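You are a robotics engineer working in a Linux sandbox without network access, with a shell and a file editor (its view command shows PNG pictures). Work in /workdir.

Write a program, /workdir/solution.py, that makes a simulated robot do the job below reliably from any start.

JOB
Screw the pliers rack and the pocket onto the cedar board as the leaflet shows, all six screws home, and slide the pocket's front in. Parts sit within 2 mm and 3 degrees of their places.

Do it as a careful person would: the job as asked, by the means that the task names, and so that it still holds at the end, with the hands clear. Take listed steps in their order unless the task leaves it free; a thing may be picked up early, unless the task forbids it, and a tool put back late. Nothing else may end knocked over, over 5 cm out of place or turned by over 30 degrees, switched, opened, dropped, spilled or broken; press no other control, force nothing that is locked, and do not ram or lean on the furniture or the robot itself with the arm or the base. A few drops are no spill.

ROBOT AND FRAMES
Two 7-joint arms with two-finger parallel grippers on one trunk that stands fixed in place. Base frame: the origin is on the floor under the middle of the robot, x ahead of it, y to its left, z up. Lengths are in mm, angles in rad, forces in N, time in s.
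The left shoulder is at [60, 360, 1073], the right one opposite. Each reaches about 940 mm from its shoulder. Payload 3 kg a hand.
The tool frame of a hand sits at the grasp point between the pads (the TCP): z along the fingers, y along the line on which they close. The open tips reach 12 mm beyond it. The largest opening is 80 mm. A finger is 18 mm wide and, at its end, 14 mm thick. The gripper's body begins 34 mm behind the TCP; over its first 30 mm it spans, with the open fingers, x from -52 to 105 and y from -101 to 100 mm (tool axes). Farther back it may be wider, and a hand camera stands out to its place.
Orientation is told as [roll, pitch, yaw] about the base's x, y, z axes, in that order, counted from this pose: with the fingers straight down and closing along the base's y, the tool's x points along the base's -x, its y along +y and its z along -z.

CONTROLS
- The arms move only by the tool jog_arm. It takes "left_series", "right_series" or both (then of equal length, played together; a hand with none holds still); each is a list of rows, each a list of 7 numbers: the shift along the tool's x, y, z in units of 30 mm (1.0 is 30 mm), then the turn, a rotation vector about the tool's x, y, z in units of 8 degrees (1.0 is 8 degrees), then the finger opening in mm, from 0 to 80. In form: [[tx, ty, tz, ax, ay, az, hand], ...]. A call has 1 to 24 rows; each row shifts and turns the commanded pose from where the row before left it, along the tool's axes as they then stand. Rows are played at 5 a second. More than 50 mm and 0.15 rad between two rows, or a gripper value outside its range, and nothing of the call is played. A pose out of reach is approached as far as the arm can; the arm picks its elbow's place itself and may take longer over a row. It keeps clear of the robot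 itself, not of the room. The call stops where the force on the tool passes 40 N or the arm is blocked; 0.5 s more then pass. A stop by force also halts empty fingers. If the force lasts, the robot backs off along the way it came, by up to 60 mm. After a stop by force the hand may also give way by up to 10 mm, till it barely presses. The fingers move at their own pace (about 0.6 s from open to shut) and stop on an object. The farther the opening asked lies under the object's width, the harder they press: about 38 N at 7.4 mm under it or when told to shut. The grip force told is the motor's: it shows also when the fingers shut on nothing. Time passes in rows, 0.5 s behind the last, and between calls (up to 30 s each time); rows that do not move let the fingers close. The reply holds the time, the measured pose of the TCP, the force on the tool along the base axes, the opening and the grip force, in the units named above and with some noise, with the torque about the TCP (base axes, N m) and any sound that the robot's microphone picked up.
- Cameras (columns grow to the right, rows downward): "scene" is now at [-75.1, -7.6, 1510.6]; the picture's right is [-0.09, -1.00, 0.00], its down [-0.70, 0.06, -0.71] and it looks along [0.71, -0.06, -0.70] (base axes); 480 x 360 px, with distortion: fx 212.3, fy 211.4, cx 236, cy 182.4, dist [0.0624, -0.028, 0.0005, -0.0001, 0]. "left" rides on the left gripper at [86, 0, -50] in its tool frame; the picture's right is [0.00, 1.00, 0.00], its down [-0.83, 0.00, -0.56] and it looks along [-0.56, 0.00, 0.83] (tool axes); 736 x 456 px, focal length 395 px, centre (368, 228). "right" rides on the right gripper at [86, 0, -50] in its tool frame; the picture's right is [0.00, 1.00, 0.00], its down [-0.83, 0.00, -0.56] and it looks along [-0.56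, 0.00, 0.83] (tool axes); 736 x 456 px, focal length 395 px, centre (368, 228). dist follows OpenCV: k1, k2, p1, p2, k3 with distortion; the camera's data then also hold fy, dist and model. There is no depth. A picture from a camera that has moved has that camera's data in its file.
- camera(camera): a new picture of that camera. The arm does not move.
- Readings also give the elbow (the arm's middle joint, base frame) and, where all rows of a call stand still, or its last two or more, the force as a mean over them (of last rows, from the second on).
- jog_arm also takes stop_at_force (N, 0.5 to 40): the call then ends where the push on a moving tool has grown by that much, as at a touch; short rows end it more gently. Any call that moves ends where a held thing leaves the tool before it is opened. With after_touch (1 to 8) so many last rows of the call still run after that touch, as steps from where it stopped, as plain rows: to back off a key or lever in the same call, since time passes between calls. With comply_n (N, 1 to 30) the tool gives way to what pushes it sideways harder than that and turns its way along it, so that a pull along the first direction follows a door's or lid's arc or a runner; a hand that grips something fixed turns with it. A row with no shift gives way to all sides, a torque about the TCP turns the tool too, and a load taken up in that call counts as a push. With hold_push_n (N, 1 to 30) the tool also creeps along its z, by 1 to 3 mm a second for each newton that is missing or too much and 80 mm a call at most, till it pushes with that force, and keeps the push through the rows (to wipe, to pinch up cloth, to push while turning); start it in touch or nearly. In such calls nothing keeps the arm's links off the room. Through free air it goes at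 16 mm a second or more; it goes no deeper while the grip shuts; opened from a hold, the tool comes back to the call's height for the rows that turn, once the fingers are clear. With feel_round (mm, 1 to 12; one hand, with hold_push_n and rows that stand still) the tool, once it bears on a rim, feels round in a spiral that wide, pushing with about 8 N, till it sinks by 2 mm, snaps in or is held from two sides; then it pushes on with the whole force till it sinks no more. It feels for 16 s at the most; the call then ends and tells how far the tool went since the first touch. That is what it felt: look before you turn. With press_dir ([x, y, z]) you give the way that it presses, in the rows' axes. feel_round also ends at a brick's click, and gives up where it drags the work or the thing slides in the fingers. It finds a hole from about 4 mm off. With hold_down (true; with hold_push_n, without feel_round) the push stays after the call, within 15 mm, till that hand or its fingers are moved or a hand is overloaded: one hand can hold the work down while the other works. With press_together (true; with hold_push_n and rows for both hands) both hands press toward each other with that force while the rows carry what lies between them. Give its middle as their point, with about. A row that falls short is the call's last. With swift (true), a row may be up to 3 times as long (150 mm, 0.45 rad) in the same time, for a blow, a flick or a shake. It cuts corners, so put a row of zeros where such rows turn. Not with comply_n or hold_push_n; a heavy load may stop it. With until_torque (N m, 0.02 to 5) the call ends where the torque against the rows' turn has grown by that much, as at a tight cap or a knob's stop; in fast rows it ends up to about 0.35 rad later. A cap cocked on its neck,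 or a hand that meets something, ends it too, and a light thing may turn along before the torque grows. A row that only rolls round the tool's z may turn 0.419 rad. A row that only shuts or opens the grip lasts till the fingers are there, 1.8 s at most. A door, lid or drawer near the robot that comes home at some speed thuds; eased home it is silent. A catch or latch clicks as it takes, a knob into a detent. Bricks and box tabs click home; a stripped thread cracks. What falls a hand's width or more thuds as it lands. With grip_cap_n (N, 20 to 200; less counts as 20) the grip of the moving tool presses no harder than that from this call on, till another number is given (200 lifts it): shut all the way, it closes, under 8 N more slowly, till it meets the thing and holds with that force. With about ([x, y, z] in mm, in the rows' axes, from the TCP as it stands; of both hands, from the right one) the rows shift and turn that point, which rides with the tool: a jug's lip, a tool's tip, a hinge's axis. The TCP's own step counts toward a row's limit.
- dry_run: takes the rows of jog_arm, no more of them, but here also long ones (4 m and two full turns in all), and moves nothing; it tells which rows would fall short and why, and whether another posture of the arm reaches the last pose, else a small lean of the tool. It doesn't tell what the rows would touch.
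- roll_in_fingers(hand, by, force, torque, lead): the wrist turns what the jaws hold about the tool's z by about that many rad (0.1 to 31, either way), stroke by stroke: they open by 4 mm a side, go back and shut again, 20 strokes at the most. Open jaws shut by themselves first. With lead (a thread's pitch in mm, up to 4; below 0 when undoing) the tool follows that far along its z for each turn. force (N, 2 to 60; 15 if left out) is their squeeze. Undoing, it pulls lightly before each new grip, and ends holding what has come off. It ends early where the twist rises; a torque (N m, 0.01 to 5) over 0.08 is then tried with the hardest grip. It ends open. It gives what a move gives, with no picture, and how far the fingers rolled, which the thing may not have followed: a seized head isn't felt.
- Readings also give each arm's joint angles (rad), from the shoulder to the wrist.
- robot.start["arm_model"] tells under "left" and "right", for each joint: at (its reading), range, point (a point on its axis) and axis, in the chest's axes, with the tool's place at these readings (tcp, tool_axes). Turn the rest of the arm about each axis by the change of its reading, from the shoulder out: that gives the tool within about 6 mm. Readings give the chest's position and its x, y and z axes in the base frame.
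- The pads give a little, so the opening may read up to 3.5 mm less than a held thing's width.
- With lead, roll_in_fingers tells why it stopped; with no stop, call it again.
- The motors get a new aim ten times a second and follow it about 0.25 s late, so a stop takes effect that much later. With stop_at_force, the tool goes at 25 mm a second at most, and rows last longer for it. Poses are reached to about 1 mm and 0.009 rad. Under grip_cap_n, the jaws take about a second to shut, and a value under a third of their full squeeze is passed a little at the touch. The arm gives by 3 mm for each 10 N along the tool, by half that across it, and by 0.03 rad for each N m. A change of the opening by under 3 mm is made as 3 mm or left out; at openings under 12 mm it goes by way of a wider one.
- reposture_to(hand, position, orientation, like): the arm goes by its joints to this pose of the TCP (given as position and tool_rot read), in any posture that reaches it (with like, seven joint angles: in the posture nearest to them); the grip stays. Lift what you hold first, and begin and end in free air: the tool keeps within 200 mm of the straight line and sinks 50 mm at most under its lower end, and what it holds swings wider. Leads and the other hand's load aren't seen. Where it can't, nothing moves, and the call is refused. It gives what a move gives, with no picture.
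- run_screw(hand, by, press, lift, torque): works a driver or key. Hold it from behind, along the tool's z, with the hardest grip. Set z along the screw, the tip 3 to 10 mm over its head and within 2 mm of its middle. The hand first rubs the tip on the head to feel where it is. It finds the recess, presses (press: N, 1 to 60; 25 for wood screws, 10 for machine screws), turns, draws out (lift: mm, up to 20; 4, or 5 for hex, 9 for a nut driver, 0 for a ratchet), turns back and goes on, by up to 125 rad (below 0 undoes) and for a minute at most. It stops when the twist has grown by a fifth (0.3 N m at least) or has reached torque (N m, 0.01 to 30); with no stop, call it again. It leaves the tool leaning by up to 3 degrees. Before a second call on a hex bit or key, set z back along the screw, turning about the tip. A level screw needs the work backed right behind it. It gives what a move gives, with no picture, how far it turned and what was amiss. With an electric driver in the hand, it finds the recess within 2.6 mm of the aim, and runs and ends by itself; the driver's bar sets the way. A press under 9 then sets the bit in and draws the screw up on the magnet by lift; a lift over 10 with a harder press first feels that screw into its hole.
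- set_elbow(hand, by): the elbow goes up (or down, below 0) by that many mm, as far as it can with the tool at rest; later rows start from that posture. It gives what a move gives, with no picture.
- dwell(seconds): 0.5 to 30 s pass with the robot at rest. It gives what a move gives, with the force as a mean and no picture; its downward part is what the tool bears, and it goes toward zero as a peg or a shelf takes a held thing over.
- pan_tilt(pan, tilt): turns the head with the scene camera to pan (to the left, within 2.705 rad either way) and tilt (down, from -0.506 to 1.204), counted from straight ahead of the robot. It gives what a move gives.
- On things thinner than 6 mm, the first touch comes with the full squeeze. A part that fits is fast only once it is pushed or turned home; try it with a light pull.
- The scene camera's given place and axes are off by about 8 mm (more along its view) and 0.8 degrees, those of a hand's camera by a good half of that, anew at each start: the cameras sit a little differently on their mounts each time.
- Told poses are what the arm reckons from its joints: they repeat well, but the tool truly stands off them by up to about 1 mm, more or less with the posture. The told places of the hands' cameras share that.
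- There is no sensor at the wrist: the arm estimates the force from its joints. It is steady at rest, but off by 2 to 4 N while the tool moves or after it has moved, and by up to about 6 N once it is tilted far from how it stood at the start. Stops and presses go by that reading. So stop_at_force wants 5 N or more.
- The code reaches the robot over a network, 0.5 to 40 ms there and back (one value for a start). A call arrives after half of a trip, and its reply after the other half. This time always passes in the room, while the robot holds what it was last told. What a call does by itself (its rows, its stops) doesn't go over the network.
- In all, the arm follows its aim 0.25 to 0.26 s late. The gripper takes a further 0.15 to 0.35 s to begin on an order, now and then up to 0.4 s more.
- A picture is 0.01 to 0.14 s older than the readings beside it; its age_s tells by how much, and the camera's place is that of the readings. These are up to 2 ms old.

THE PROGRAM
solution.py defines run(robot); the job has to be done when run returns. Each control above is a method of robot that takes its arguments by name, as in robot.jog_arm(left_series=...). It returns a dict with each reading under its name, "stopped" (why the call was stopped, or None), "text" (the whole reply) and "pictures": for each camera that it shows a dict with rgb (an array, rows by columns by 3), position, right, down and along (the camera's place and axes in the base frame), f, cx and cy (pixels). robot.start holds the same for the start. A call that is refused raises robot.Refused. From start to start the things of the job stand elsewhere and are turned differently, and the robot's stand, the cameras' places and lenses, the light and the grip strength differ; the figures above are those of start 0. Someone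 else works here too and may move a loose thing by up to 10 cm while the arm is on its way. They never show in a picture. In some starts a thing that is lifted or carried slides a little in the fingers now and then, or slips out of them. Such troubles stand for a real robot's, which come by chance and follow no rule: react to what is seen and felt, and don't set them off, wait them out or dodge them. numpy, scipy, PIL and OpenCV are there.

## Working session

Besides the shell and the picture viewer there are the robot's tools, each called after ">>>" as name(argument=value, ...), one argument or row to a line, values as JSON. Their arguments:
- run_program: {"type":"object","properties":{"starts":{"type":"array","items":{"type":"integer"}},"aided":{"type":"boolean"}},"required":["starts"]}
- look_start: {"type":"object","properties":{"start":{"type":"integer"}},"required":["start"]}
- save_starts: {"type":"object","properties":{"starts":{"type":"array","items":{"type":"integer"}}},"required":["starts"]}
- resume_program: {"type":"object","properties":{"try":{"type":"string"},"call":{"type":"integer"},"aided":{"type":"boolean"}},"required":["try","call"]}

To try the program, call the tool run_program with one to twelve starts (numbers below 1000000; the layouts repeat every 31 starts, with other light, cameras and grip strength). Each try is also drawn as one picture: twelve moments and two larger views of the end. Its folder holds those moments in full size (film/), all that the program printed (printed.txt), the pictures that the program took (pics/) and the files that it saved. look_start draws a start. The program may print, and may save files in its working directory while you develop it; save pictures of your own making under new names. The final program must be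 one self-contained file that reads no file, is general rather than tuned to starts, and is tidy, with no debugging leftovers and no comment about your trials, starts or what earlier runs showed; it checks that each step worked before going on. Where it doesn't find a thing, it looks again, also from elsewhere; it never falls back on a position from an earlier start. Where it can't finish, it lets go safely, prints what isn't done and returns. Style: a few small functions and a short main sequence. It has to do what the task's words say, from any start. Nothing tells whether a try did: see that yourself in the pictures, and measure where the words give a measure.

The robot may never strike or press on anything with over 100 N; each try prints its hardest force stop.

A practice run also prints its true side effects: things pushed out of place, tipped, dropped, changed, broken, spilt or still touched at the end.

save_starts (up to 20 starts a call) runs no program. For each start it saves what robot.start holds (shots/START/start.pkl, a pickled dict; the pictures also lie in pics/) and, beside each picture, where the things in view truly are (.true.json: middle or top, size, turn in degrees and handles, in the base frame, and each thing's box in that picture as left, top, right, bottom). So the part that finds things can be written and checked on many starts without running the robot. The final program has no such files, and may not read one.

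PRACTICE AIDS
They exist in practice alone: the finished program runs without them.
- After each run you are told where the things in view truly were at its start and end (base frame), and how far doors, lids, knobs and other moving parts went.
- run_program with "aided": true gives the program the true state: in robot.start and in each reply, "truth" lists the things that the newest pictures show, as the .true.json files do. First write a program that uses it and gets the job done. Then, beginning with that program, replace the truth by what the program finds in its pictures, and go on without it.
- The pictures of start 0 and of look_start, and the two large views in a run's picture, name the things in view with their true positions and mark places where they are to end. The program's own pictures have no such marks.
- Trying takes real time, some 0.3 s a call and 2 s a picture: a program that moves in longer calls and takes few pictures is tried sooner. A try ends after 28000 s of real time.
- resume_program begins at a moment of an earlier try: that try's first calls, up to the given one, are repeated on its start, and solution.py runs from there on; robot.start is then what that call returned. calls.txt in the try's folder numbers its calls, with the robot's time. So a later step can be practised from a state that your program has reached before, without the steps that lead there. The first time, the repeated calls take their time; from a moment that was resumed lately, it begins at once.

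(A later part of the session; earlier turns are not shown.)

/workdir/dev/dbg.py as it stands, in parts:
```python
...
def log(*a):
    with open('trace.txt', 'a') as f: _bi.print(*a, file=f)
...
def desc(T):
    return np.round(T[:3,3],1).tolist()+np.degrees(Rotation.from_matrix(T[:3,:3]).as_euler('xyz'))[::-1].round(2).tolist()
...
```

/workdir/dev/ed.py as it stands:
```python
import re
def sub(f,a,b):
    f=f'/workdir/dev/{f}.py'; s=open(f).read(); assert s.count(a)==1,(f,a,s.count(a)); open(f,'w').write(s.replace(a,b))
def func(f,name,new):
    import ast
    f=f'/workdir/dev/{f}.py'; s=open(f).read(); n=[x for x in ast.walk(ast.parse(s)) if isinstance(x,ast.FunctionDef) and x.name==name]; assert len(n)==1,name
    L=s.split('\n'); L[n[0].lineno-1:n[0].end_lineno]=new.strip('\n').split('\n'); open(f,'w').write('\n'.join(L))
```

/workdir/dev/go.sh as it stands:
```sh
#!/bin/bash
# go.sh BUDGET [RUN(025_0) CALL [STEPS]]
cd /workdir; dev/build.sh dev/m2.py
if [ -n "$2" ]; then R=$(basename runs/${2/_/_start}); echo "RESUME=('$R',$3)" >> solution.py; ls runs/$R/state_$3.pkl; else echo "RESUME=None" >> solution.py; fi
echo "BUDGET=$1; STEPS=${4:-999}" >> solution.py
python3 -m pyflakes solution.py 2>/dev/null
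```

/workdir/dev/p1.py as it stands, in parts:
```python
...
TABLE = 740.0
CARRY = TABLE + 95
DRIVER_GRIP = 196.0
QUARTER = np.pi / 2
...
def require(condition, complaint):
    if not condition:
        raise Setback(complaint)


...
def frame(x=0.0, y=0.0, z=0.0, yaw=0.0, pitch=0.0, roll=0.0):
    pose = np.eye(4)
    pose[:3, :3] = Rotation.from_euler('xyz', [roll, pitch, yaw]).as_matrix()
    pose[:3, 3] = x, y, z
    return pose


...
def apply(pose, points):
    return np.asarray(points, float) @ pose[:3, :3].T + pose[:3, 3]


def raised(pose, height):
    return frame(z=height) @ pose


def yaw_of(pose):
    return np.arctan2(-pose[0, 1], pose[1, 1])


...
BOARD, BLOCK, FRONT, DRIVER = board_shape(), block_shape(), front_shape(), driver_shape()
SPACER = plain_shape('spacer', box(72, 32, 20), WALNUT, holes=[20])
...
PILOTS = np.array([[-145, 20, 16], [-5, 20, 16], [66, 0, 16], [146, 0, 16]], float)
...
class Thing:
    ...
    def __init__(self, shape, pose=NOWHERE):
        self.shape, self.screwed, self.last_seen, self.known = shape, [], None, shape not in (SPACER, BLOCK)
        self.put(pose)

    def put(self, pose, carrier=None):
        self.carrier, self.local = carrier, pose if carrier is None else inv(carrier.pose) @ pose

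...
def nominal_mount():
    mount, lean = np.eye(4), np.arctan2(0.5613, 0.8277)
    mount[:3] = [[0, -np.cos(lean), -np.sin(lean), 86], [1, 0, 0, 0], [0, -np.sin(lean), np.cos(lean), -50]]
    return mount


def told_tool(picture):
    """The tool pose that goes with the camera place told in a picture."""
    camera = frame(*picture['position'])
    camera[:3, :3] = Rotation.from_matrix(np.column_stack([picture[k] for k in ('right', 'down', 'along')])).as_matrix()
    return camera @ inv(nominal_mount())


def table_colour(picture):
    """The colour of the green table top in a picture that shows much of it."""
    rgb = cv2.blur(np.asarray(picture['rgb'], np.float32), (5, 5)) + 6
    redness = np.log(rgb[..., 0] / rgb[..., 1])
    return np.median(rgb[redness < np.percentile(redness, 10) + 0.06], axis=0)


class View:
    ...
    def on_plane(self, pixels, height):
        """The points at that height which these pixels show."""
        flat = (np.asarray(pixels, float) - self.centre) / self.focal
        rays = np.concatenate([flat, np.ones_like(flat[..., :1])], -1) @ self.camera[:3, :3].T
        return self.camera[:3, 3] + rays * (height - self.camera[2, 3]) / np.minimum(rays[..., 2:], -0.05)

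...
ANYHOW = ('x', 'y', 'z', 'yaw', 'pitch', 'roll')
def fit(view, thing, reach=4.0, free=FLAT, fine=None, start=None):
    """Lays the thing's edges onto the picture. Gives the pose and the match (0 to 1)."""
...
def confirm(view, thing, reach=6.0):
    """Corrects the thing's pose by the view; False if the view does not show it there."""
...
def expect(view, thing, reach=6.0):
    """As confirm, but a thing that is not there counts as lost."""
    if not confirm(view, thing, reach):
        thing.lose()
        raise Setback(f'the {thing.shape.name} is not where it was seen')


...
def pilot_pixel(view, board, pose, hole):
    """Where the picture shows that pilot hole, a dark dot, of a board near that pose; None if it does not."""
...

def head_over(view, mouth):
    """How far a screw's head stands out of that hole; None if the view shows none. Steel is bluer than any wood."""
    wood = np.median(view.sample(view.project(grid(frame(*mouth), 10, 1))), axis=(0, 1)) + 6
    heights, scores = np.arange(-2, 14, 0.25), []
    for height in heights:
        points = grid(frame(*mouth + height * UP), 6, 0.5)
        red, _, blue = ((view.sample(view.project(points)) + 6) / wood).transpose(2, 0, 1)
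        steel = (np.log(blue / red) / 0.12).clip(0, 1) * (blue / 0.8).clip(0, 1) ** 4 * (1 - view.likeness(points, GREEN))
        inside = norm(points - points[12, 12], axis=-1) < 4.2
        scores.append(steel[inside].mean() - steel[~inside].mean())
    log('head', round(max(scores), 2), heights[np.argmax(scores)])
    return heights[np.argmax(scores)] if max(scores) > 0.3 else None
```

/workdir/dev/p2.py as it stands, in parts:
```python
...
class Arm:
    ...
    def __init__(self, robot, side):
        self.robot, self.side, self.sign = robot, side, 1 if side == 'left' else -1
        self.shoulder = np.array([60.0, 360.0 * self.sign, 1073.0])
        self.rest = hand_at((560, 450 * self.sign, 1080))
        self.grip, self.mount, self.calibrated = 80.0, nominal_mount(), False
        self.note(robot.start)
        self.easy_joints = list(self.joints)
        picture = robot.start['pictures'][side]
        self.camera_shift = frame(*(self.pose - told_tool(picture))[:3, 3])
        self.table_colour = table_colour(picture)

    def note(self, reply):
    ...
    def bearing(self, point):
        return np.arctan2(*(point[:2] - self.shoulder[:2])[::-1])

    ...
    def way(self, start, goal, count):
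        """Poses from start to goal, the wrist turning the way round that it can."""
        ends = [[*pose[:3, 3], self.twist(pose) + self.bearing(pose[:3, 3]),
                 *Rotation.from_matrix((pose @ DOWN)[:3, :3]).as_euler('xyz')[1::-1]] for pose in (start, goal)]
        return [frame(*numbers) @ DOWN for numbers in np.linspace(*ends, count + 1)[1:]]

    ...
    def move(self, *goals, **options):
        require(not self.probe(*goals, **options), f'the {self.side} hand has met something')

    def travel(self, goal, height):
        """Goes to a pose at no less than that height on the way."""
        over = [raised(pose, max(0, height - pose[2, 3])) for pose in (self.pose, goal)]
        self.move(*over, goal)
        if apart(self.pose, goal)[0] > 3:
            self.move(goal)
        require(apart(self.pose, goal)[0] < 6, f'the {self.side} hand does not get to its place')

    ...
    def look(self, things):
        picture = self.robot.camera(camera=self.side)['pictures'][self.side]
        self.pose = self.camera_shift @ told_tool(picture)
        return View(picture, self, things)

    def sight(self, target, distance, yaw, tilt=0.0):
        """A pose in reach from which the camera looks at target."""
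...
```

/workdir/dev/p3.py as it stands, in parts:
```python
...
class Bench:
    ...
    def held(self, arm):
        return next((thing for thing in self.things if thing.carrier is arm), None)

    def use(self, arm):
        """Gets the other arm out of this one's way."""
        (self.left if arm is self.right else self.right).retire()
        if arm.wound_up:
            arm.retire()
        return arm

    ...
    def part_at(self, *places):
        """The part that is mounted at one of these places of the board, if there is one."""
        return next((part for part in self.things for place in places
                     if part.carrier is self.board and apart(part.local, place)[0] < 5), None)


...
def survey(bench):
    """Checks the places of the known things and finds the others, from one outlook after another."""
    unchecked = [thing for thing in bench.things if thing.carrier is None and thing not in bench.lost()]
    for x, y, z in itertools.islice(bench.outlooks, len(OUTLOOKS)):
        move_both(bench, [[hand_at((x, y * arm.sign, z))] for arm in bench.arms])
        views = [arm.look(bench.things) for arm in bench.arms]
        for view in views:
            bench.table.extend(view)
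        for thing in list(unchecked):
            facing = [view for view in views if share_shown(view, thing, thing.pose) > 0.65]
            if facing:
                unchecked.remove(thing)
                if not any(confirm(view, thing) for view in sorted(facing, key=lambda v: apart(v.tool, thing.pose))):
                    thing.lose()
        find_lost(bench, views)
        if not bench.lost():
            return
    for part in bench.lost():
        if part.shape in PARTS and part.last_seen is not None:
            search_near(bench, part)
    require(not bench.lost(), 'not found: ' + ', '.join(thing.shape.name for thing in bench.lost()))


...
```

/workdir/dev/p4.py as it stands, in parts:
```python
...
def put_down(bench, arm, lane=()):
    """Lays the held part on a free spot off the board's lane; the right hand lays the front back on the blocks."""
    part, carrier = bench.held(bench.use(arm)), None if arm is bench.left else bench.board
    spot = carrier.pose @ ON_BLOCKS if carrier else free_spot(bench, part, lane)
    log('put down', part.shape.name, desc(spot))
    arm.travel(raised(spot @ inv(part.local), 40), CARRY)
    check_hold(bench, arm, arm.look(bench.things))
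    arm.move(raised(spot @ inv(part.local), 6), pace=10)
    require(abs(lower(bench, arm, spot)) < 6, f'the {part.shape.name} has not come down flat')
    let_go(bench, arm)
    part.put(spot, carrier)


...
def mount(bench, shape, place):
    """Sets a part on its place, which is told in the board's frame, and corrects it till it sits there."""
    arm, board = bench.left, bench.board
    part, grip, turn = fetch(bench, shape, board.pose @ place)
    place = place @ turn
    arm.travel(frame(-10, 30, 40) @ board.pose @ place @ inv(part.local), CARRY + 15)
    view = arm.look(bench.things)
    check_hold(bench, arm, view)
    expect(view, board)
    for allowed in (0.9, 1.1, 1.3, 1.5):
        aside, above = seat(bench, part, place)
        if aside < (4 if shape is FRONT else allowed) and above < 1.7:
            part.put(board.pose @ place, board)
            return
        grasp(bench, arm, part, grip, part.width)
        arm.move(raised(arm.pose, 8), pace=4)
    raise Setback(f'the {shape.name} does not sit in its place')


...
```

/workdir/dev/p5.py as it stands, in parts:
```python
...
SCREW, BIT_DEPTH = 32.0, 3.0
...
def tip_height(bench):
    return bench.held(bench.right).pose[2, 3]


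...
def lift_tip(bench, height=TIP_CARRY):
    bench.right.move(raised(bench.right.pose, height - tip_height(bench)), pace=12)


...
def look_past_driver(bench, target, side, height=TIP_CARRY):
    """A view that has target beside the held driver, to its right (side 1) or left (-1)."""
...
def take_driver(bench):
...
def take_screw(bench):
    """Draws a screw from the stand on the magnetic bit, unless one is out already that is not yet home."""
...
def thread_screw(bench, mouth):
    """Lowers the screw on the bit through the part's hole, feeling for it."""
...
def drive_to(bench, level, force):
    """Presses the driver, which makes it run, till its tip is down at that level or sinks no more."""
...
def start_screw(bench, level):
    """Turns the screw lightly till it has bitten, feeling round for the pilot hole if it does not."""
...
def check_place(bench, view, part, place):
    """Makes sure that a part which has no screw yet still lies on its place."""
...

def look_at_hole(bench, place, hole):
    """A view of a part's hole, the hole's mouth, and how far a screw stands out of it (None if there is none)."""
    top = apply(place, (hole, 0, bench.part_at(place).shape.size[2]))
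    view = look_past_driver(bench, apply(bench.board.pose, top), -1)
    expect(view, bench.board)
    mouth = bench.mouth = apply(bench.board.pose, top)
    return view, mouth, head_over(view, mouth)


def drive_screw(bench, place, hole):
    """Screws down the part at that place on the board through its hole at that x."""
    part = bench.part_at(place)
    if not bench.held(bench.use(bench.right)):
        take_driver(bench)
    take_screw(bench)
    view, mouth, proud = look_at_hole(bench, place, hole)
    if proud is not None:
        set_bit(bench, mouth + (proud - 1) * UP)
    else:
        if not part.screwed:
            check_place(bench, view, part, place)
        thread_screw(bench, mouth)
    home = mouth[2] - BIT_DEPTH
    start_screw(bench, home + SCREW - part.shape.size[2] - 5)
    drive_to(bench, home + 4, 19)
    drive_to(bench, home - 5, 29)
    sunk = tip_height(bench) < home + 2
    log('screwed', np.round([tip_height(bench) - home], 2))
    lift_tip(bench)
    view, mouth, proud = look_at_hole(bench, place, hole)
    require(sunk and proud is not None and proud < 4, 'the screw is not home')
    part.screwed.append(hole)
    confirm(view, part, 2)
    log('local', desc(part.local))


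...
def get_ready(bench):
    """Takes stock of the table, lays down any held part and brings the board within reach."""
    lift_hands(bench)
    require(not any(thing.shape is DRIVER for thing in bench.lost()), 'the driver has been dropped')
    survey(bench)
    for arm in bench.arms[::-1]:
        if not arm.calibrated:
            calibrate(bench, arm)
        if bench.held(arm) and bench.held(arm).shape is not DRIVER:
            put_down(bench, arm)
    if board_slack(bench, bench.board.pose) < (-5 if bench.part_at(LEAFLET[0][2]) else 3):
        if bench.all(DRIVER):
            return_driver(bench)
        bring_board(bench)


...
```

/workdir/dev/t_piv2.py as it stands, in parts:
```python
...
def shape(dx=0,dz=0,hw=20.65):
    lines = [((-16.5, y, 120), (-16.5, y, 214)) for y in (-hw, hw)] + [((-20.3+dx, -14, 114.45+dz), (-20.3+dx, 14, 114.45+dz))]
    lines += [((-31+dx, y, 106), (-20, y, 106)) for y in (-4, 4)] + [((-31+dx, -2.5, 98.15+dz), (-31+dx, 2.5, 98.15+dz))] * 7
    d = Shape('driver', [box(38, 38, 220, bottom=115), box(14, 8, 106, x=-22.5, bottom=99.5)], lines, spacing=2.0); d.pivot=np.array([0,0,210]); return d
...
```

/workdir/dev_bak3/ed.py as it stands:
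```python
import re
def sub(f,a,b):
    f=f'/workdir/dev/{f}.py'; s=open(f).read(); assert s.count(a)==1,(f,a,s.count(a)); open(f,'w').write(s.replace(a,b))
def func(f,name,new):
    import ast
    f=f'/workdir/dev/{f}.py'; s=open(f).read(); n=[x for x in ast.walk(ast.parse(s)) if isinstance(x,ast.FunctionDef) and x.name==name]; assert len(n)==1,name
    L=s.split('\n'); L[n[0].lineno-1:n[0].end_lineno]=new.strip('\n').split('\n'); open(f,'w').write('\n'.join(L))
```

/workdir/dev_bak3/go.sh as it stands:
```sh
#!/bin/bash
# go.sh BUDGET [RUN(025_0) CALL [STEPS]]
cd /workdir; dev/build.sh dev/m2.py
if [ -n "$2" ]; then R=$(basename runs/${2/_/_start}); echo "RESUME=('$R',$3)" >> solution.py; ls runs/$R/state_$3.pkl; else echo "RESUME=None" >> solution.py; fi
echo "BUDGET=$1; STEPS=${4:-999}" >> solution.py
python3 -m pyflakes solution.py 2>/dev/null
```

```bash
cd /workdir; cp -r dev dev_bak4; cd dev; python3 - <<'E'
from ed import *
import re
sub('p1','CARRY = TABLE + 95','CARRY = TABLE + 88')
func('p1','told_tool','''
def told_turn(picture):
    """The tool's orientation that goes with the camera axes told in a picture."""
    axes = np.column_stack([picture[key] for key in ('right', 'down', 'along')])
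    return Rotation.from_matrix(axes @ nominal_mount()[:3, :3].T).as_matrix()
''')
s=open('p1.py').read(); s=s[:s.index('\n\ndef head_over')]; open('p1.py','w').write(s)
sub('p2','''        picture = robot.start['pictures'][side]
        self.camera_shift = frame(*(self.pose - told_tool(picture))[:3, 3])
        self.table_colour = table_colour(picture)
''','''        self.table_colour = table_colour(robot.start['pictures'][side])
''')
sub('p2','''        self.pose = self.camera_shift @ told_tool(picture)
''','''        self.pose = self.pose.copy()
        self.pose[:3, :3] = told_turn(picture)
''')
sub('p2','''    def travel(self, goal, height):
        """Goes to a pose at no less than that height on the way."""
        over = [raised(pose, max(0, height - pose[2, 3])) for pose in (self.pose, goal)]
        self.move(*over, goal)
''','''    def travel(self, goal, height, pace=40.0):
        """Goes to a pose at no less than that height on the way."""
        over = [raised(pose, max(0, height - pose[2, 3])) for pose in (self.pose, goal)]
        self.move(*over, goal, pace=pace)
''')
func('p3','calibrate','''
def pilots_seen(view, board):
    """The board's pilot holes that the view shows, with their pixels, allowing for a camera that sits far off its place."""
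    starts = [frame(*shift * view.camera[:3, 2]) @ board.pose for shift in range(-24, 25, 8)]
    pose, match = max((fit(view, board, 14, fine=ANYHOW, start=start) for start in starts), key=lambda found: found[1])
    dots = [(view, hole, pilot_pixel(view, board, pose, hole)) for hole in PILOTS if match > 0.5]
    return [dot for dot in dots if dot[2] is not None]


def calibrate(bench, arm):
    """Works out how the hand's camera sits on its mount, from several looks at the pilot holes."""
    board, arm.mount = bench.board, nominal_mount()
    start = raised(board.pose, TABLE - board.pose[2, 3])
    target = apply(start, [-55 if bench.use(arm) is bench.left else 50, 10, 16])
    ahead, dots = (arm.bearing(target) + yaw_of(start) + QUARTER) / 2, []
    for turn, distance, tilt in [(0, 340, -0.3), (0.8, 270, 0), (0, 270, 0.25), (-0.8, 270, 0), (0, 210, -0.2)]:
        arm.travel(arm.sight(target, distance, ahead + turn, tilt), 0)
        dots += pilots_seen(arm.look(bench.things), board)
    require(len(dots) >= 10, 'the pilot holes of the board are not seen')

    def misses(numbers):
        arm.mount = nominal_mount() @ frame(*numbers[:3], *numbers[3:6] / 200)
        board.put(start @ frame(*numbers[6:9], numbers[9] / 200))
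        seen = [(view.on_plane(pixel, board.pose[2, 3] + hole[2]) - apply(board.pose, hole))[:2]
                for view, hole, pixel in dots]
        return np.concatenate([np.arcsinh(4 * np.ravel(seen)) / 4, 0.02 * numbers[:6], 0.2 * numbers[8:9]])

    result = least_squares(misses, np.zeros(10))
    log('calib', arm.side, len(dots), result.x.round(2).tolist(), np.percentile(np.abs(result.fun[:-7]), [50, 90, 100]).round(2))
    require(np.percentile(np.abs(misses(result.x)), 80) < 0.4, f'the looks of the {arm.side} camera do not agree')
    board.put(raised(board.pose, TABLE - board.pose[2, 3]))
    arm.calibrated = True
''')
sub('p3',"if not any(confirm(view, thing) for view","if not any(confirm(view, thing, 10) for view")
sub('p4',"arm.travel(raised(spot @ inv(part.local), 40), CARRY)","arm.travel(raised(spot @ inv(part.local), 40), CARRY, 25)")
sub('p4',"CARRY + 15)","CARRY, 25)")
func('p5','look_at_hole','')
func('p5','drive_screw','''
def drive_screw(bench, place, hole):
    """Screws down the part at that place on the board through its hole at that x."""
    part = bench.part_at(place)
    top = apply(place, (hole, 0, part.shape.size[2]))
    if not bench.held(bench.use(bench.right)):
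        take_driver(bench)
    take_screw(bench)
    view = look_past_driver(bench, apply(bench.board.pose, top), -1)
    expect(view, bench.board)
    mouth = bench.mouth = apply(bench.board.pose, top)
    if not part.started:
        check_place(bench, view, part, place)
    thread_screw(bench, mouth)
    require(tip_height(bench) > mouth[2] + 1 or hole in part.started, 'there is no screw on the bit')
    part.started.append(hole)
    home = mouth[2] - BIT_DEPTH
    start_screw(bench, home + SCREW - part.shape.size[2] - 5)
    drive_to(bench, home + 4, 19)
    drive_to(bench, home - 5, 29)
    log('screwed', np.round([tip_height(bench) - home], 2))
    require(tip_height(bench) < home + 2.2, 'the screw is not home')
    part.screwed.append(hole)
    lift_tip(bench)
''')
sub('p1',"self.shape, self.screwed, self.last_seen, self.known = shape, [], None, shape not in (SPACER, BLOCK)","self.shape, self.last_seen, self.known = shape, None, shape not in (SPACER, BLOCK)\n        self.started, self.screwed = [], []")
sub('p5','''    survey(bench)
    for arm in bench.arms[::-1]:
        if not arm.calibrated:
            calibrate(bench, arm)
        if bench.held''','''    survey(bench)
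    if not bench.left.calibrated:
        calibrate(bench, bench.right)
        calibrate(bench, bench.left)
        survey(bench)
    for arm in bench.arms[::-1]:
        if bench.held''')
s=open('p5.py').read(); s=re.sub(r'\n{4,}','\n\n\n',s); open('p5.py','w').write(s)
s=open('dbg.py').read(); s+='''
def told_tool(picture):
    camera = frame(*picture['position'])
    camera[:3, :3] = Rotation.from_matrix(np.column_stack([picture[k] for k in ('right', 'down', 'along')])).as_matrix()
    return camera @ inv(nominal_mount())
'''; open('dbg.py','w').write(s)
E
grep -n "confirm(view, part, 2)\|block.local" p5.py; grep -h "^local\|^place" ../runs/036*/trace.txt | head -40
```

```text
236:    turn = np.mean([wrap(2 * yaw_of(block.local) - np.pi) / 2 for block in bench.all(BLOCK)])
place [-0.1, -0.5, 0.0, 0.16, 0.0, 0.0]
local [-144.4, -0.2, 16.0, 89.79, 0.0, 0.0]
place [0.2, 0.0, 0.0, 0.09, 0.0, 0.0]
local [-5.0, -0.3, 16.0, 89.57, 0.0, 0.0]
place [-0.3, 0.3, 0.0, 0.25, 0.0, 0.0]
local [-74.9, -19.9, 36.0, -0.07, 0.0, 0.0]
local [-74.7, -20.0, 36.0, -0.17, 0.0, 0.0]
place [0.4, 0.2, 0.0, -0.24, 0.0, 0.0]
local [66.3, -0.2, 16.0, 89.24, 0.0, 0.0]
place [-0.0, -0.2, 0.0, 0.34, 0.0, 0.0]
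place [-0.0, -0.4, 0.0, 0.27, 0.0, 0.0]
local [-144.6, -0.0, 16.0, 89.74, 0.0, 0.0]
place [-0.2, -0.7, 0.0, 0.06, 0.0, 0.0]
local [-4.4, -0.3, 16.0, 89.81, 0.0, 0.0]
place [-0.4, -0.2, 0.0, -179.92, 0.0, 0.0]
place [0.4, -0.2, -0.0, 179.95, 0.0, 0.0]
place [0.8, -0.2, -0.0, 179.84, 0.0, 0.0]
place [1.2, -0.3, -0.0, 179.78, 0.0, 0.0]
place [1.5, -0.3, -0.0, 179.73, 0.0, 0.0]
place [1.7, -0.4, -0.0, 179.7, 0.0, 0.0]
place [-0.0, -0.2, 0.0, 0.26, 0.0, 0.0]
local [-144.7, -0.2, 16.0, 89.54, 0.0, 0.0]
place [0.2, 0.1, 0.0, 0.02, 0.0, 0.0]
local [-4.7, -0.3, 16.0, 89.89, 0.0, 0.0]
place [0.1, 0.0, 0.0, -179.96, 0.0, 0.0]
local [-144.8, -0.2, 16.0, 89.86, 0.0, 0.0]
place [0.2, 0.1, 0.0, 0.4, 0.0, 0.0]
local [-4.9, 0.1, 16.0, 89.3, 0.0, 0.0]
place [0.2, -0.1, 0.0, 0.0, 0.0, 0.0]
local [-74.7, -20.1, 36.0, -0.03, 0.0, 0.0]
local [-74.6, -20.0, 36.0, 0.1, 0.0, 0.0]
place [0.3, 0.3, 0.0, 0.25, 0.0, 0.0]
local [65.9, -0.1, 16.0, 89.59, 0.0, 0.0]
place [0.1, 0.3, 0.0, 0.78, 0.0, 0.0]
local [146.4, -0.1, 16.0, -90.91, 0.0, 0.0]
```

```bash
cd /workdir/dev; python3 - <<'E'
from ed import *
func('p5','drive_screw','''
def look_at_board(bench, point):
    """A view past the held driver at that point of the board, which corrects the board's pose."""
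    view = look_past_driver(bench, apply(bench.board.pose, point), -1)
    expect(view, bench.board)
    return view


def drive_screw(bench, place, hole):
    """Screws down the part at that place on the board through its hole at that x."""
    part = bench.part_at(place)
    top = apply(place, (hole, 0, part.shape.size[2]))
    if not bench.held(bench.use(bench.right)):
        take_driver(bench)
    take_screw(bench)
    view = look_at_board(bench, top)
    mouth = bench.mouth = apply(bench.board.pose, top)
    if not part.started:
        check_place(bench, view, part, place)
    thread_screw(bench, mouth)
    require(tip_height(bench) > mouth[2] + 1 or hole in part.started, 'there is no screw on the bit')
    part.started.append(hole)
    home = mouth[2] - BIT_DEPTH
    start_screw(bench, home + SCREW - part.shape.size[2] - 5)
    drive_to(bench, home + 4, 19)
    drive_to(bench, home - 5, 29)
    log('screwed', np.round([tip_height(bench) - home], 2))
    require(tip_height(bench) < home + 2.2, 'the screw is not home')
    part.screwed.append(hole)
    lift_tip(bench)
    confirm(look_at_board(bench, top), part, 2)
    log('local', desc(part.local))
''')
E
./go.sh 8; cat sum.py
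```

```text
import re,glob,sys,numpy as np
# compact summary of a run's trace
for d in sorted(sum([glob.glob('/workdir/runs/'+a.replace('_','_start')+('*' if '_' not in a else '')) for a in sys.argv[1:]],[])):
    print('#####',d.split('/')[-1]); o=''; last=None
    for l in open(d+'/trace.txt'):
        l=l.rstrip().replace('np.float64','')
        m=re.match(r'   (driving \d+|rests|felt) \[(.*?)\] ?(\S*)',l)
        if l.startswith('STATE'):
            if o: print(o)
            o=l[6:]; last=None
        elif l.startswith('=== STEP'): o+=' '+l[9:].replace('drive a screw of the','screw').replace('the ','')+':'
        elif m:
            v=m[2].split(); k=m[1].replace('driving ','')
            o+=(f' <{k} {v[0]},{v[1]}>' if k!=last else ' ')+v[2]; last=k
        elif re.match('   (pressed|circled)',l): o+=' '+l.split()[0][0].upper()+'['+' '.join(l[l.index('[')+1:-1].split())+']'
        elif l.startswith('screwed'): o+=' ='+' '.join(l[8:].split())
        elif l.startswith('mounted'): o+=' M['+' '.join(l[l.rindex('[')+1:-1].split())+']'
        elif l.startswith('put down'): o+=' park'
        elif l.startswith('advance'): o+=' A'+str(eval(l[l.index('['):])[:3]).replace(' ','')
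        elif l.startswith(('PRINT','front in')): o+=' !!'+l.split(': ')[-1]
        elif l.startswith('driver in holder'): o+=f' tilt{float(l.split()[3]):.2f}'
    print(o)
```

>>> run_program(
  starts=[125,126,133,137,127,128,130,131],
)

```text
start 125: the program ran to its end; ended at 901 s after 532 calls; force stops 0; side effects: none; picture: runs/037_start125/film.png
truly, at the start (base frame, mm): cedar board middle [805.0, -62.0, 749.0], turned -75.0 degrees; walnut spacer middle [619.0, 209.0, 750.0], turned 174.0 degrees; walnut spacer middle [651.0, 310.0, 750.0], turned 167.0 degrees; pliers bar middle [610.0, -64.0, 747.0], turned -61.0 degrees; grooved cherry block middle [920.0, 215.0, 750.0], turned -176.0 degrees; grooved cherry block middle [752.0, 275.0, 750.0], turned 36.0 degrees; pocket front middle [881.0, 375.0, 750.0], turned -146.0 degrees; wood screw middle [570.0, -234.0, 761.0], turned -104.0 degrees; wood screw middle [562.0, -263.0, 761.0], turned -104.0 degrees; wood screw middle [555.0, -292.0, 761.0], turned -104.0 degrees; wood screw middle [599.0, -241.0, 761.0], turned -104.0 degrees; wood screw middle [591.0, -270.0, 761.0], turned -104.0 degrees; wood screw middle [584.0, -300.0, 761.0], turned -104.0 degrees; screw stand middle [576.0, -267.0, 754.0], turned -104.0 degrees; electric cross screwdriver middle [811.0, -373.0, 899.0], turned -69.0 degrees; way bar (green end pushed in: it drives in; red: o middle [806.0, -374.0, 848.0], slid to 5.0 (shut -5.0, open 5.0)
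truly, at the end (base frame, mm): cedar board middle [643.0, 15.0, 749.0], turned -79.0 degrees; walnut spacer middle [642.0, 20.0, 766.0], turned -169.0 degrees; walnut spacer middle [615.0, 157.0, 766.0], turned -169.0 degrees; pliers bar middle [609.0, 84.0, 783.0], turned -79.0 degrees; grooved cherry block middle [656.0, -50.0, 766.0], turned -170.0 degrees; grooved cherry block middle [671.0, -128.0, 766.0], turned 10.0 degrees; pocket front middle [668.0, -88.0, 775.0], turned -79.0 degrees; wood screw middle [662.0, 23.0, 760.0], turned 132.0 degrees; wood screw middle [655.0, -50.0, 760.0], turned 160.0 degrees; wood screw middle [671.0, -129.0, 760.0], turned 128.0 degrees; electric cross screwdriver middle [810.0, -374.0, 899.0], turned -69.0 degrees; way bar (green end pushed in: it drives in; red: o middle [806.0, -375.0, 848.0], slid to 5.0 (shut -5.0, open 5.0); cross screwdriver middle [841.0, -451.0, 841.0], turned -70.0 degrees; screw stand middle [573.0, -267.0, 754.0], turned -105.0 degrees; electric cross screwdriver shaft middle [812.0, -373.0, 795.0], turned to -15828.3 degrees (shut 0.0, open 360.0); tool block middle [827.0, -412.0, 775.0], turned -70.0 degrees
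truly, parts that move: way bar (green end pushed in: it drives in; red: o slides from -5 (shut) to 5 (open) mm: 5 at the start, 5 to 5 on the way, 5 at the end; electric cross screwdriver shaft turns from 0 (shut) to 360 (open) degrees: 0 at the start, -15828.3 to 0 on the way, -15828.3 at the end
Trying to get ready: the board has not come within reach.

start 126: the program ran to its end; ended at 1198 s after 839 calls; force stops 0; side effects: none; picture: runs/037_start126/film.png
truly, at the start (base frame, mm): cedar board middle [775.0, 50.0, 749.0], turned -85.0 degrees; walnut spacer middle [635.0, 308.0, 750.0], turned 171.0 degrees; walnut spacer middle [628.0, 381.0, 750.0], turned -166.0 degrees; pliers bar middle [604.0, 122.0, 747.0], turned -102.0 degrees; grooved cherry block middle [839.0, 293.0, 750.0], turned 162.0 degrees; grooved cherry block middle [880.0, 387.0, 750.0], turned -25.0 degrees; pocket front middle [736.0, 446.0, 750.0], turned -130.0 degrees; wood screw middle [677.0, -222.0, 761.0], turned -111.0 degrees; wood screw middle [666.0, -250.0, 761.0], turned -111.0 degrees; wood screw middle [655.0, -278.0, 761.0], turned -111.0 degrees; wood screw middle [705.0, -233.0, 761.0], turned -111.0 degrees; wood screw middle [694.0, -261.0, 761.0], turned -111.0 degrees; wood screw middle [683.0, -289.0, 761.0], turned -111.0 degrees; screw stand middle [680.0, -255.0, 754.0], turned -111.0 degrees; electric cross screwdriver middle [928.0, -256.0, 899.0], turned -77.0 degrees; way bar (green end pushed in: it drives in; red: o middle [924.0, -257.0, 848.0], slid to 5.0 (shut -5.0, open 5.0)
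truly, at the end (base frame, mm): cedar board middle [680.0, 41.0, 749.0], turned -85.0 degrees; walnut spacer middle [667.0, 186.0, 766.0], turned -175.0 degrees; walnut spacer middle [680.0, 46.0, 766.0], turned -175.0 degrees; pliers bar middle [660.0, 280.0, 747.0], turned -180.0 degrees; grooved cherry block middle [839.0, 293.0, 750.0], turned 162.0 degrees; grooved cherry block middle [880.0, 387.0, 750.0], turned -25.0 degrees; pocket front middle [736.0, 446.0, 750.0], turned -130.0 degrees; wood screw middle [687.0, 187.0, 760.0], turned 122.0 degrees; wood screw middle [652.0, -280.0, 761.0], turned -109.0 degrees; wood screw middle [699.0, -232.0, 761.0], turned -109.0 degrees; wood screw middle [690.0, -261.0, 761.0], turned -109.0 degrees; wood screw middle [680.0, -289.0, 761.0], turned -109.0 degrees; screw stand middle [676.0, -255.0, 754.0], turned -109.0 degrees; electric cross screwdriver middle [927.0, -257.0, 899.0], turned -78.0 degrees
truly, parts that move: way bar (green end pushed in: it drives in; red: o slides from -5 (shut) to 5 (open) mm: 5 at the start, 5 to 5 on the way, 5 at the end; electric cross screwdriver shaft turns from 0 (shut) to 360 (open) degrees: 0 at the start, -3882.6 to 0 on the way, -3882.6 at the end
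Trying to place the bar: the pliers bar does not sit in its place.
Trying to place the bar: the pliers bar does not sit in its place.
Trying to place the bar: the pliers bar does not sit in its place.
Trying to place the bar: the pliers bar does not sit in its place.
Trying to place the bar: the pliers bar does not sit in its place.
Trying to place the bar: the pliers bar does not sit in its place.
Trying to place the bar: the pliers bar does not sit in its place.
Trying to place the bar: the pliers bar does not sit in its place.
Not done: place the bar

start 133: the program ran to its end; ended at 706 s after 441 calls; force stops 0; side effects: none; picture: runs/037_start133/film.png
truly, at the start (base frame, mm): cedar board middle [839.0, -46.0, 749.0], turned -90.0 degrees; walnut spacer middle [727.0, 211.0, 750.0], turned 172.0 degrees; walnut spacer middle [633.0, 189.0, 750.0], turned -149.0 degrees; pliers bar middle [652.0, -31.0, 747.0], turned -92.0 degrees; grooved cherry block middle [848.0, 201.0, 750.0], turned -167.0 degrees; grooved cherry block middle [848.0, 259.0, 750.0], turned 2.0 degrees; pocket front middle [823.0, 360.0, 750.0], turned 68.0 degrees; wood screw middle [669.0, -216.0, 761.0], turned -121.0 degrees; wood screw middle [653.0, -241.0, 761.0], turned -121.0 degrees; wood screw middle [638.0, -267.0, 761.0], turned -121.0 degrees; wood screw middle [694.0, -231.0, 761.0], turned -121.0 degrees; wood screw middle [679.0, -257.0, 761.0], turned -121.0 degrees; wood screw middle [663.0, -283.0, 761.0], turned -121.0 degrees; screw stand middle [666.0, -249.0, 754.0], turned -121.0 degrees; electric cross screwdriver middle [917.0, -309.0, 899.0], turned -80.0 degrees
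truly, at the end (base frame, mm): cedar board middle [670.0, 27.0, 749.0], turned -91.0 degrees; walnut spacer middle [670.0, 32.0, 766.0], turned 179.0 degrees; walnut spacer middle [672.0, 172.0, 766.0], turned 179.0 degrees; pliers bar middle [691.0, 229.0, 781.0], turned 56.0 degrees; grooved cherry block middle [742.0, 261.0, 750.0], turned 179.0 degrees; grooved cherry block middle [848.0, 259.0, 750.0], turned 2.0 degrees; pocket front middle [823.0, 360.0, 750.0], turned 68.0 degrees; wood screw middle [692.0, 171.0, 760.0], turned 112.0 degrees; wood screw middle [689.0, 31.0, 760.0], turned -177.0 degrees; wood screw middle [652.0, 172.0, 774.0], turned 19.0 degrees; wood screw middle [675.0, -257.0, 761.0], turned -120.0 degrees; wood screw middle [659.0, -283.0, 761.0], turned -120.0 degrees; screw stand middle [662.0, -249.0, 754.0], turned -120.0 degrees; electric cross screwdriver middle [916.0, -310.0, 899.0], turned -79.0 degrees; cross screwdriver middle [932.0, -391.0, 841.0], turned -80.0 degrees; way bar (green end pushed in: it drives in; red: o middle [912.0, -311.0, 848.0], slid to 5.0 (shut -5.0, open 5.0)
truly, parts that move: way bar (green end pushed in: it drives in; red: o slides from -5 (shut) to 5 (open) mm: 5 at the start, 5 to 5 on the way, 5 at the end; electric cross screwdriver shaft turns from 0 (shut) to 360 (open) degrees: 0 at the start, -12947.8 to 0 on the way, -12947.8 at the end
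Trying to place the left block: the grooved block is not where it was seen.
Trying to place the left block: the grooved block is not where it was seen.
Trying to place the left block: the grooved block is not where it was seen.
Trying to place the left block: the grooved block is not where it was seen.
Trying to place the left block: the grooved block is not where it was seen.
Trying to place the left block: the grooved block is not where it was seen.
Trying to place the left block: the grooved block is not where it was seen.
Trying to place the left block: the grooved block is not where it was seen.
Not done: place the left block

start 137: the program ran to its end; ended at 896 s after 532 calls; force stops 0; side effects: none; picture: runs/037_start137/film.png
truly, at the start (base frame, mm): cedar board middle [822.0, -126.0, 749.0], turned -89.0 degrees; walnut spacer middle [651.0, 109.0, 750.0], turned 164.0 degrees; walnut spacer middle [703.0, 217.0, 750.0], turned 162.0 degrees; pliers bar middle [622.0, -44.0, 747.0], turned -118.0 degrees; grooved cherry block middle [870.0, 91.0, 750.0], turned 168.0 degrees; grooved cherry block middle [746.0, 112.0, 750.0], turned -23.0 degrees; pocket front middle [847.0, 261.0, 750.0], turned -121.0 degrees; wood screw middle [555.0, -335.0, 761.0], turned -72.0 degrees; wood screw middle [564.0, -364.0, 761.0], turned -73.0 degrees; wood screw middle [573.0, -392.0, 761.0], turned -73.0 degrees; wood screw middle [584.0, -326.0, 761.0], turned -72.0 degrees; wood screw middle [593.0, -355.0, 761.0], turned -72.0 degrees; wood screw middle [602.0, -383.0, 761.0], turned -72.0 degrees; screw stand middle [578.0, -359.0, 754.0], turned -72.0 degrees
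truly, at the end (base frame, mm): cedar board middle [656.0, 2.0, 749.0], turned -91.0 degrees; walnut spacer middle [657.0, 147.0, 766.0], turned 179.0 degrees; walnut spacer middle [656.0, 7.0, 766.0], turned 179.0 degrees; pliers bar middle [637.0, 77.0, 783.0], turned -90.0 degrees; grooved cherry block middle [655.0, -64.0, 766.0], turned 179.0 degrees; grooved cherry block middle [654.0, -144.0, 766.0], turned -2.0 degrees; pocket front middle [660.0, -104.0, 775.0], turned -90.0 degrees; wood screw middle [655.0, -64.0, 760.0], turned -154.0 degrees; wood screw middle [676.0, 7.0, 760.0], turned 161.0 degrees; wood screw middle [636.0, 7.0, 774.0], turned -125.0 degrees; wood screw middle [654.0, -144.0, 760.0], turned 176.0 degrees; screw stand middle [572.0, -360.0, 754.0], turned -71.0 degrees; electric cross screwdriver middle [905.0, -417.0, 899.0], turned -94.0 degrees; cross screwdriver middle [900.0, -503.0, 841.0], turned -95.0 degrees; way bar (green end pushed in: it drives in; red: o middle [901.0, -418.0, 848.0], slid to 5.0 (shut -5.0, open 5.0); electric cross screwdriver shaft middle [907.0, -419.0, 795.0], turned to -20830.9 degrees (shut 0.0, open 360.0)
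truly, parts that move: way bar (green end pushed in: it drives in; red: o slides from -5 (shut) to 5 (open) mm: 5 at the start, 5 to 5 on the way, 5 at the end; electric cross screwdriver shaft turns from 0 (shut) to 360 (open) degrees: 0 at the start, -20830.9 to 0 on the way, -20830.9 at the end
Trying to place the left spacer: the left hand has met something.
Trying to place the right block: the left hand has met something.

start 127: the program ran to its end; ended at 756 s after 473 calls; force stops 0; side effects: none; picture: runs/037_start127/film.png
truly, at the start (base frame, mm): cedar board middle [785.0, -80.0, 749.0], turned -95.0 degrees; walnut spacer middle [641.0, 41.0, 750.0], turned -167.0 degrees; walnut spacer middle [679.0, 185.0, 750.0], turned 152.0 degrees; pliers bar middle [594.0, -93.0, 747.0], turned -119.0 degrees; grooved cherry block middle [771.0, 159.0, 750.0], turned 159.0 degrees; grooved cherry block middle [745.0, 256.0, 750.0], turned -14.0 degrees; pocket front middle [666.0, 336.0, 750.0], turned 164.0 degrees; wood screw middle [687.0, -326.0, 761.0], turned -91.0 degrees; wood screw middle [686.0, -356.0, 761.0], turned -91.0 degrees; wood screw middle [686.0, -386.0, 761.0], turned -91.0 degrees; wood screw middle [717.0, -326.0, 761.0], turned -91.0 degrees; wood screw middle [716.0, -356.0, 761.0], turned -91.0 degrees; wood screw middle [716.0, -386.0, 761.0], turned -91.0 degrees; screw stand middle [701.0, -356.0, 754.0], turned -91.0 degrees; electric cross screwdriver middle [899.0, -369.0, 899.0], turned -97.0 degrees
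truly, at the end (base frame, mm): cedar board middle [665.0, -4.0, 749.0], turned -99.0 degrees; walnut spacer middle [666.0, 1.0, 766.0], turned 171.0 degrees; walnut spacer middle [687.0, 139.0, 766.0], turned 171.0 degrees; pliers bar middle [656.0, 73.0, 783.0], turned -99.0 degrees; grooved cherry block middle [655.0, -70.0, 766.0], turned 171.0 degrees; grooved cherry block middle [643.0, -149.0, 766.0], turned -10.0 degrees; pocket front middle [654.0, -110.0, 775.0], turned -98.0 degrees; wood screw middle [686.0, -2.0, 760.0], turned -22.0 degrees; wood screw middle [655.0, -69.0, 760.0], turned 121.0 degrees; wood screw middle [643.0, -149.0, 760.0], turned 179.0 degrees; screw stand middle [693.0, -355.0, 754.0], turned -92.0 degrees; electric cross screwdriver middle [898.0, -369.0, 899.0], turned -97.0 degrees; cross screwdriver middle [889.0, -452.0, 841.0], turned -97.0 degrees; way bar (green end pushed in: it drives in; red: o middle [894.0, -369.0, 848.0], slid to 5.0 (shut -5.0, open 5.0)
truly, parts that move: way bar (green end pushed in: it drives in; red: o slides from -5 (shut) to 5 (open) mm: 5 at the start, 5 to 5 on the way, 5 at the end; electric cross screwdriver shaft turns from 0 (shut) to 360 (open) degrees: 0 at the start, -14407.6 to 0 on the way, -14407.6 at the end
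Trying to place the left spacer: the left hand has met something.

start 128: the program ran to its end; ended at 762 s after 414 calls; force stops 0; side effects: none; picture: runs/037_start128/film.png
truly, at the start (base frame, mm): cedar board middle [783.0, -186.0, 749.0], turned -91.0 degrees; walnut spacer middle [615.0, 93.0, 750.0], turned -176.0 degrees; walnut spacer middle [645.0, 203.0, 750.0], turned 147.0 degrees; pliers bar middle [587.0, -143.0, 747.0], turned -81.0 degrees; grooved cherry block middle [830.0, 43.0, 750.0], turned -152.0 degrees; grooved cherry block middle [882.0, 195.0, 750.0], turned 21.0 degrees; pocket front middle [819.0, 277.0, 750.0], turned -120.0 degrees; wood screw middle [615.0, -292.0, 761.0], turned -111.0 degrees; wood screw middle [604.0, -320.0, 761.0], turned -111.0 degrees; wood screw middle [593.0, -348.0, 761.0], turned -111.0 degrees; wood screw middle [643.0, -303.0, 761.0], turned -111.0 degrees; wood screw middle [632.0, -331.0, 761.0], turned -111.0 degrees; wood screw middle [621.0, -359.0, 761.0], turned -111.0 degrees; screw stand middle [617.0, -326.0, 754.0], turned -111.0 degrees; electric cross screwdriver middle [839.0, -458.0, 899.0], turned -122.0 degrees; way bar (green end pushed in: it drives in; red: o middle [835.0, -455.0, 848.0], slid to 5.0 (shut -5.0, open 5.0)
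truly, at the end (base frame, mm): cedar board middle [670.0, -33.0, 749.0], turned -92.0 degrees; walnut spacer middle [740.0, 361.0, 750.0], turned 180.0 degrees; walnut spacer middle [680.0, 171.0, 756.0], turned 178.0 degrees; pliers bar middle [680.0, 280.0, 747.0], turned -46.0 degrees; grooved cherry block middle [799.0, 441.0, 750.0], turned -180.0 degrees; grooved cherry block middle [882.0, 195.0, 750.0], turned 21.0 degrees; pocket front middle [819.0, 277.0, 750.0], turned -120.0 degrees; wood screw middle [615.0, -292.0, 761.0], turned -111.0 degrees; wood screw middle [604.0, -320.0, 761.0], turned -111.0 degrees; wood screw middle [593.0, -348.0, 761.0], turned -111.0 degrees; wood screw middle [643.0, -303.0, 761.0], turned -111.0 degrees; wood screw middle [632.0, -331.0, 761.0], turned -111.0 degrees; wood screw middle [621.0, -359.0, 761.0], turned -111.0 degrees; cross screwdriver middle [795.0, -529.0, 841.0], turned -122.0 degrees; electric cross screwdriver middle [839.0, -458.0, 899.0], turned -122.0 degrees; screw stand middle [617.0, -326.0, 754.0], turned -111.0 degrees
truly, parts that move: way bar (green end pushed in: it drives in; red: o slides from -5 (shut) to 5 (open) mm: 5 at the start, 5 to 5 on the way, 5 at the end; electric cross screwdriver shaft turns from 0 (shut) to 360 (open) degrees: 0 at the start, 0 to 0 on the way, 0 at the end
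Trying to get ready: not found: tool block.
Trying to get ready: not found: tool block.
Trying to place the left spacer: the spacer does not sit in its place.
Trying to place the left spacer: the spacer is not seen on the board.
Trying to place the left spacer: it is not clear which way round a spacer lies.
Trying to place the left spacer: the left hand has met something.
Trying to get ready: not found: spacer.
Trying to place the left spacer: the spacer is not where it was seen.
Not done: place the left spacer

start 130: the program ran to its end; ended at 837 s after 542 calls; force stops 0; side effects: none; picture: runs/037_start130/film.png
truly, at the start (base frame, mm): cedar board middle [806.0, -27.0, 749.0], turned -80.0 degrees; walnut spacer middle [672.0, 199.0, 750.0], turned -176.0 degrees; walnut spacer middle [576.0, 185.0, 750.0], turned 163.0 degrees; pliers bar middle [642.0, 34.0, 747.0], turned -81.0 degrees; grooved cherry block middle [813.0, 207.0, 750.0], turned 159.0 degrees; grooved cherry block middle [858.0, 281.0, 750.0], turned 31.0 degrees; pocket front middle [751.0, 372.0, 750.0], turned 110.0 degrees; wood screw middle [622.0, -327.0, 761.0], turned -105.0 degrees; wood screw middle [614.0, -356.0, 761.0], turned -105.0 degrees; wood screw middle [606.0, -385.0, 761.0], turned -105.0 degrees; wood screw middle [651.0, -335.0, 761.0], turned -105.0 degrees; wood screw middle [643.0, -364.0, 761.0], turned -105.0 degrees; wood screw middle [635.0, -393.0, 761.0], turned -105.0 degrees; screw stand middle [628.0, -360.0, 754.0], turned -105.0 degrees; electric cross screwdriver middle [825.0, -354.0, 899.0], turned -88.0 degrees; way bar (green end pushed in: it drives in; red: o middle [821.0, -354.0, 848.0], slid to 5.0 (shut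 -5.0, open 5.0)
truly, at the end (base frame, mm): cedar board middle [680.0, 26.0, 749.0], turned -82.0 degrees; walnut spacer middle [680.0, 31.0, 766.0], turned -172.0 degrees; walnut spacer middle [660.0, 170.0, 766.0], turned -172.0 degrees; pliers bar middle [650.0, 98.0, 783.0], turned 98.0 degrees; grooved cherry block middle [689.0, -39.0, 766.0], turned -173.0 degrees; grooved cherry block middle [801.0, 278.0, 750.0], turned 0.0 degrees; pocket front middle [751.0, 372.0, 750.0], turned 110.0 degrees; wood screw middle [625.0, -392.0, 761.0], turned -104.0 degrees; electric cross screwdriver middle [825.0, -354.0, 899.0], turned -87.0 degrees; screw stand middle [618.0, -359.0, 754.0], turned -104.0 degrees; cross screwdriver middle [829.0, -437.0, 841.0], turned -88.0 degrees; way bar (green end pushed in: it drives in; red: o middle [820.0, -354.0, 848.0], slid to 5.0 (shut -5.0, open 5.0); electric cross screwdriver shaft middle [826.0, -354.0, 795.0], turned to -13115.8 degrees (shut 0.0, open 360.0); tool block middle [828.0, -396.0, 775.0], turned -88.0 degrees
truly, parts that move: way bar (green end pushed in: it drives in; red: o slides from -5 (shut) to 5 (open) mm: 5 at the start, 5 to 5 on the way, 5 at the end; electric cross screwdriver shaft turns from 0 (shut) to 360 (open) degrees: 0 at the start, -13115.8 to 0 on the way, -13115.8 at the end
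Trying to place the right block: the grooved block cannot be taken to its place.
Trying to place the right block: the grooved block cannot be taken to its place.
Trying to place the right block: the grooved block cannot be taken to its place.
Trying to place the right block: the grooved block cannot be taken to its place.
Trying to place the right block: the grooved block cannot be taken to its place.
Trying to place the right block: the grooved block cannot be taken to its place.
Trying to place the right block: the grooved block cannot be taken to its place.
Trying to place the right block: the grooved block cannot be taken to its place.
Not done: place the right block

start 131: the program ran to its end; ended at 858 s after 539 calls; force stops 0; side effects: none; picture: runs/037_start131/film.png
truly, at the start (base frame, mm): cedar board middle [800.0, -36.0, 749.0], turned -107.0 degrees; walnut spacer middle [576.0, 98.0, 750.0], turned -143.0 degrees; walnut spacer middle [598.0, 196.0, 750.0], turned 167.0 degrees; pliers bar middle [598.0, -123.0, 747.0], turned -103.0 degrees; grooved cherry block middle [780.0, 196.0, 750.0], turned 173.0 degrees; grooved cherry block middle [873.0, 194.0, 750.0], turned -13.0 degrees; pocket front middle [857.0, 365.0, 750.0], turned 123.0 degrees; wood screw middle [702.0, -342.0, 761.0], turned -105.0 degrees; wood screw middle [694.0, -371.0, 761.0], turned -105.0 degrees; wood screw middle [687.0, -400.0, 761.0], turned -105.0 degrees; wood screw middle [731.0, -350.0, 761.0], turned -105.0 degrees; wood screw middle [723.0, -379.0, 761.0], turned -105.0 degrees; wood screw middle [716.0, -408.0, 761.0], turned -105.0 degrees; screw stand middle [708.0, -375.0, 754.0], turned -105.0 degrees; electric cross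 screwdriver middle [868.0, -350.0, 899.0], turned -90.0 degrees
truly, at the end (base frame, mm): cedar board middle [681.0, -16.0, 749.0], turned -103.0 degrees; walnut spacer middle [714.0, 125.0, 766.0], turned 167.0 degrees; walnut spacer middle [682.0, -11.0, 766.0], turned 166.0 degrees; pliers bar middle [710.0, 58.0, 783.0], turned -90.0 degrees; grooved cherry block middle [666.0, -81.0, 766.0], turned 166.0 degrees; grooved cherry block middle [648.0, -158.0, 766.0], turned -14.0 degrees; pocket front middle [661.0, -121.0, 775.0], turned -103.0 degrees; wood screw middle [662.0, -7.0, 773.0], turned -59.0 degrees; wood screw middle [665.0, -81.0, 760.0], turned -179.0 degrees; wood screw middle [647.0, -159.0, 760.0], turned 159.0 degrees; screw stand middle [695.0, -376.0, 754.0], turned -107.0 degrees; electric cross screwdriver middle [868.0, -351.0, 899.0], turned -89.0 degrees; cross screwdriver middle [869.0, -434.0, 841.0], turned -90.0 degrees; way bar (green end pushed in: it drives in; red: o middle [863.0, -351.0, 848.0], slid to 5.0 (shut -5.0, open 5.0); electric cross screwdriver shaft middle [868.0, -351.0, 795.0], turned to -25096.9 degrees (shut 0.0, open 360.0); tool block middle [869.0, -393.0, 775.0], turned -90.0 degrees
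truly, parts that move: way bar (green end pushed in: it drives in; red: o slides from -5 (shut) to 5 (open) mm: 5 at the start, 5 to 5 on the way, 5 at the end; electric cross screwdriver shaft turns from 0 (shut) to 360 (open) degrees: 0 at the start, -25096.9 to 0 on the way, -25096.9 at the end
Trying to drive a screw of the bar: the bit has slipped off the screw.
Trying to place the right block: the left hand has met something.
```

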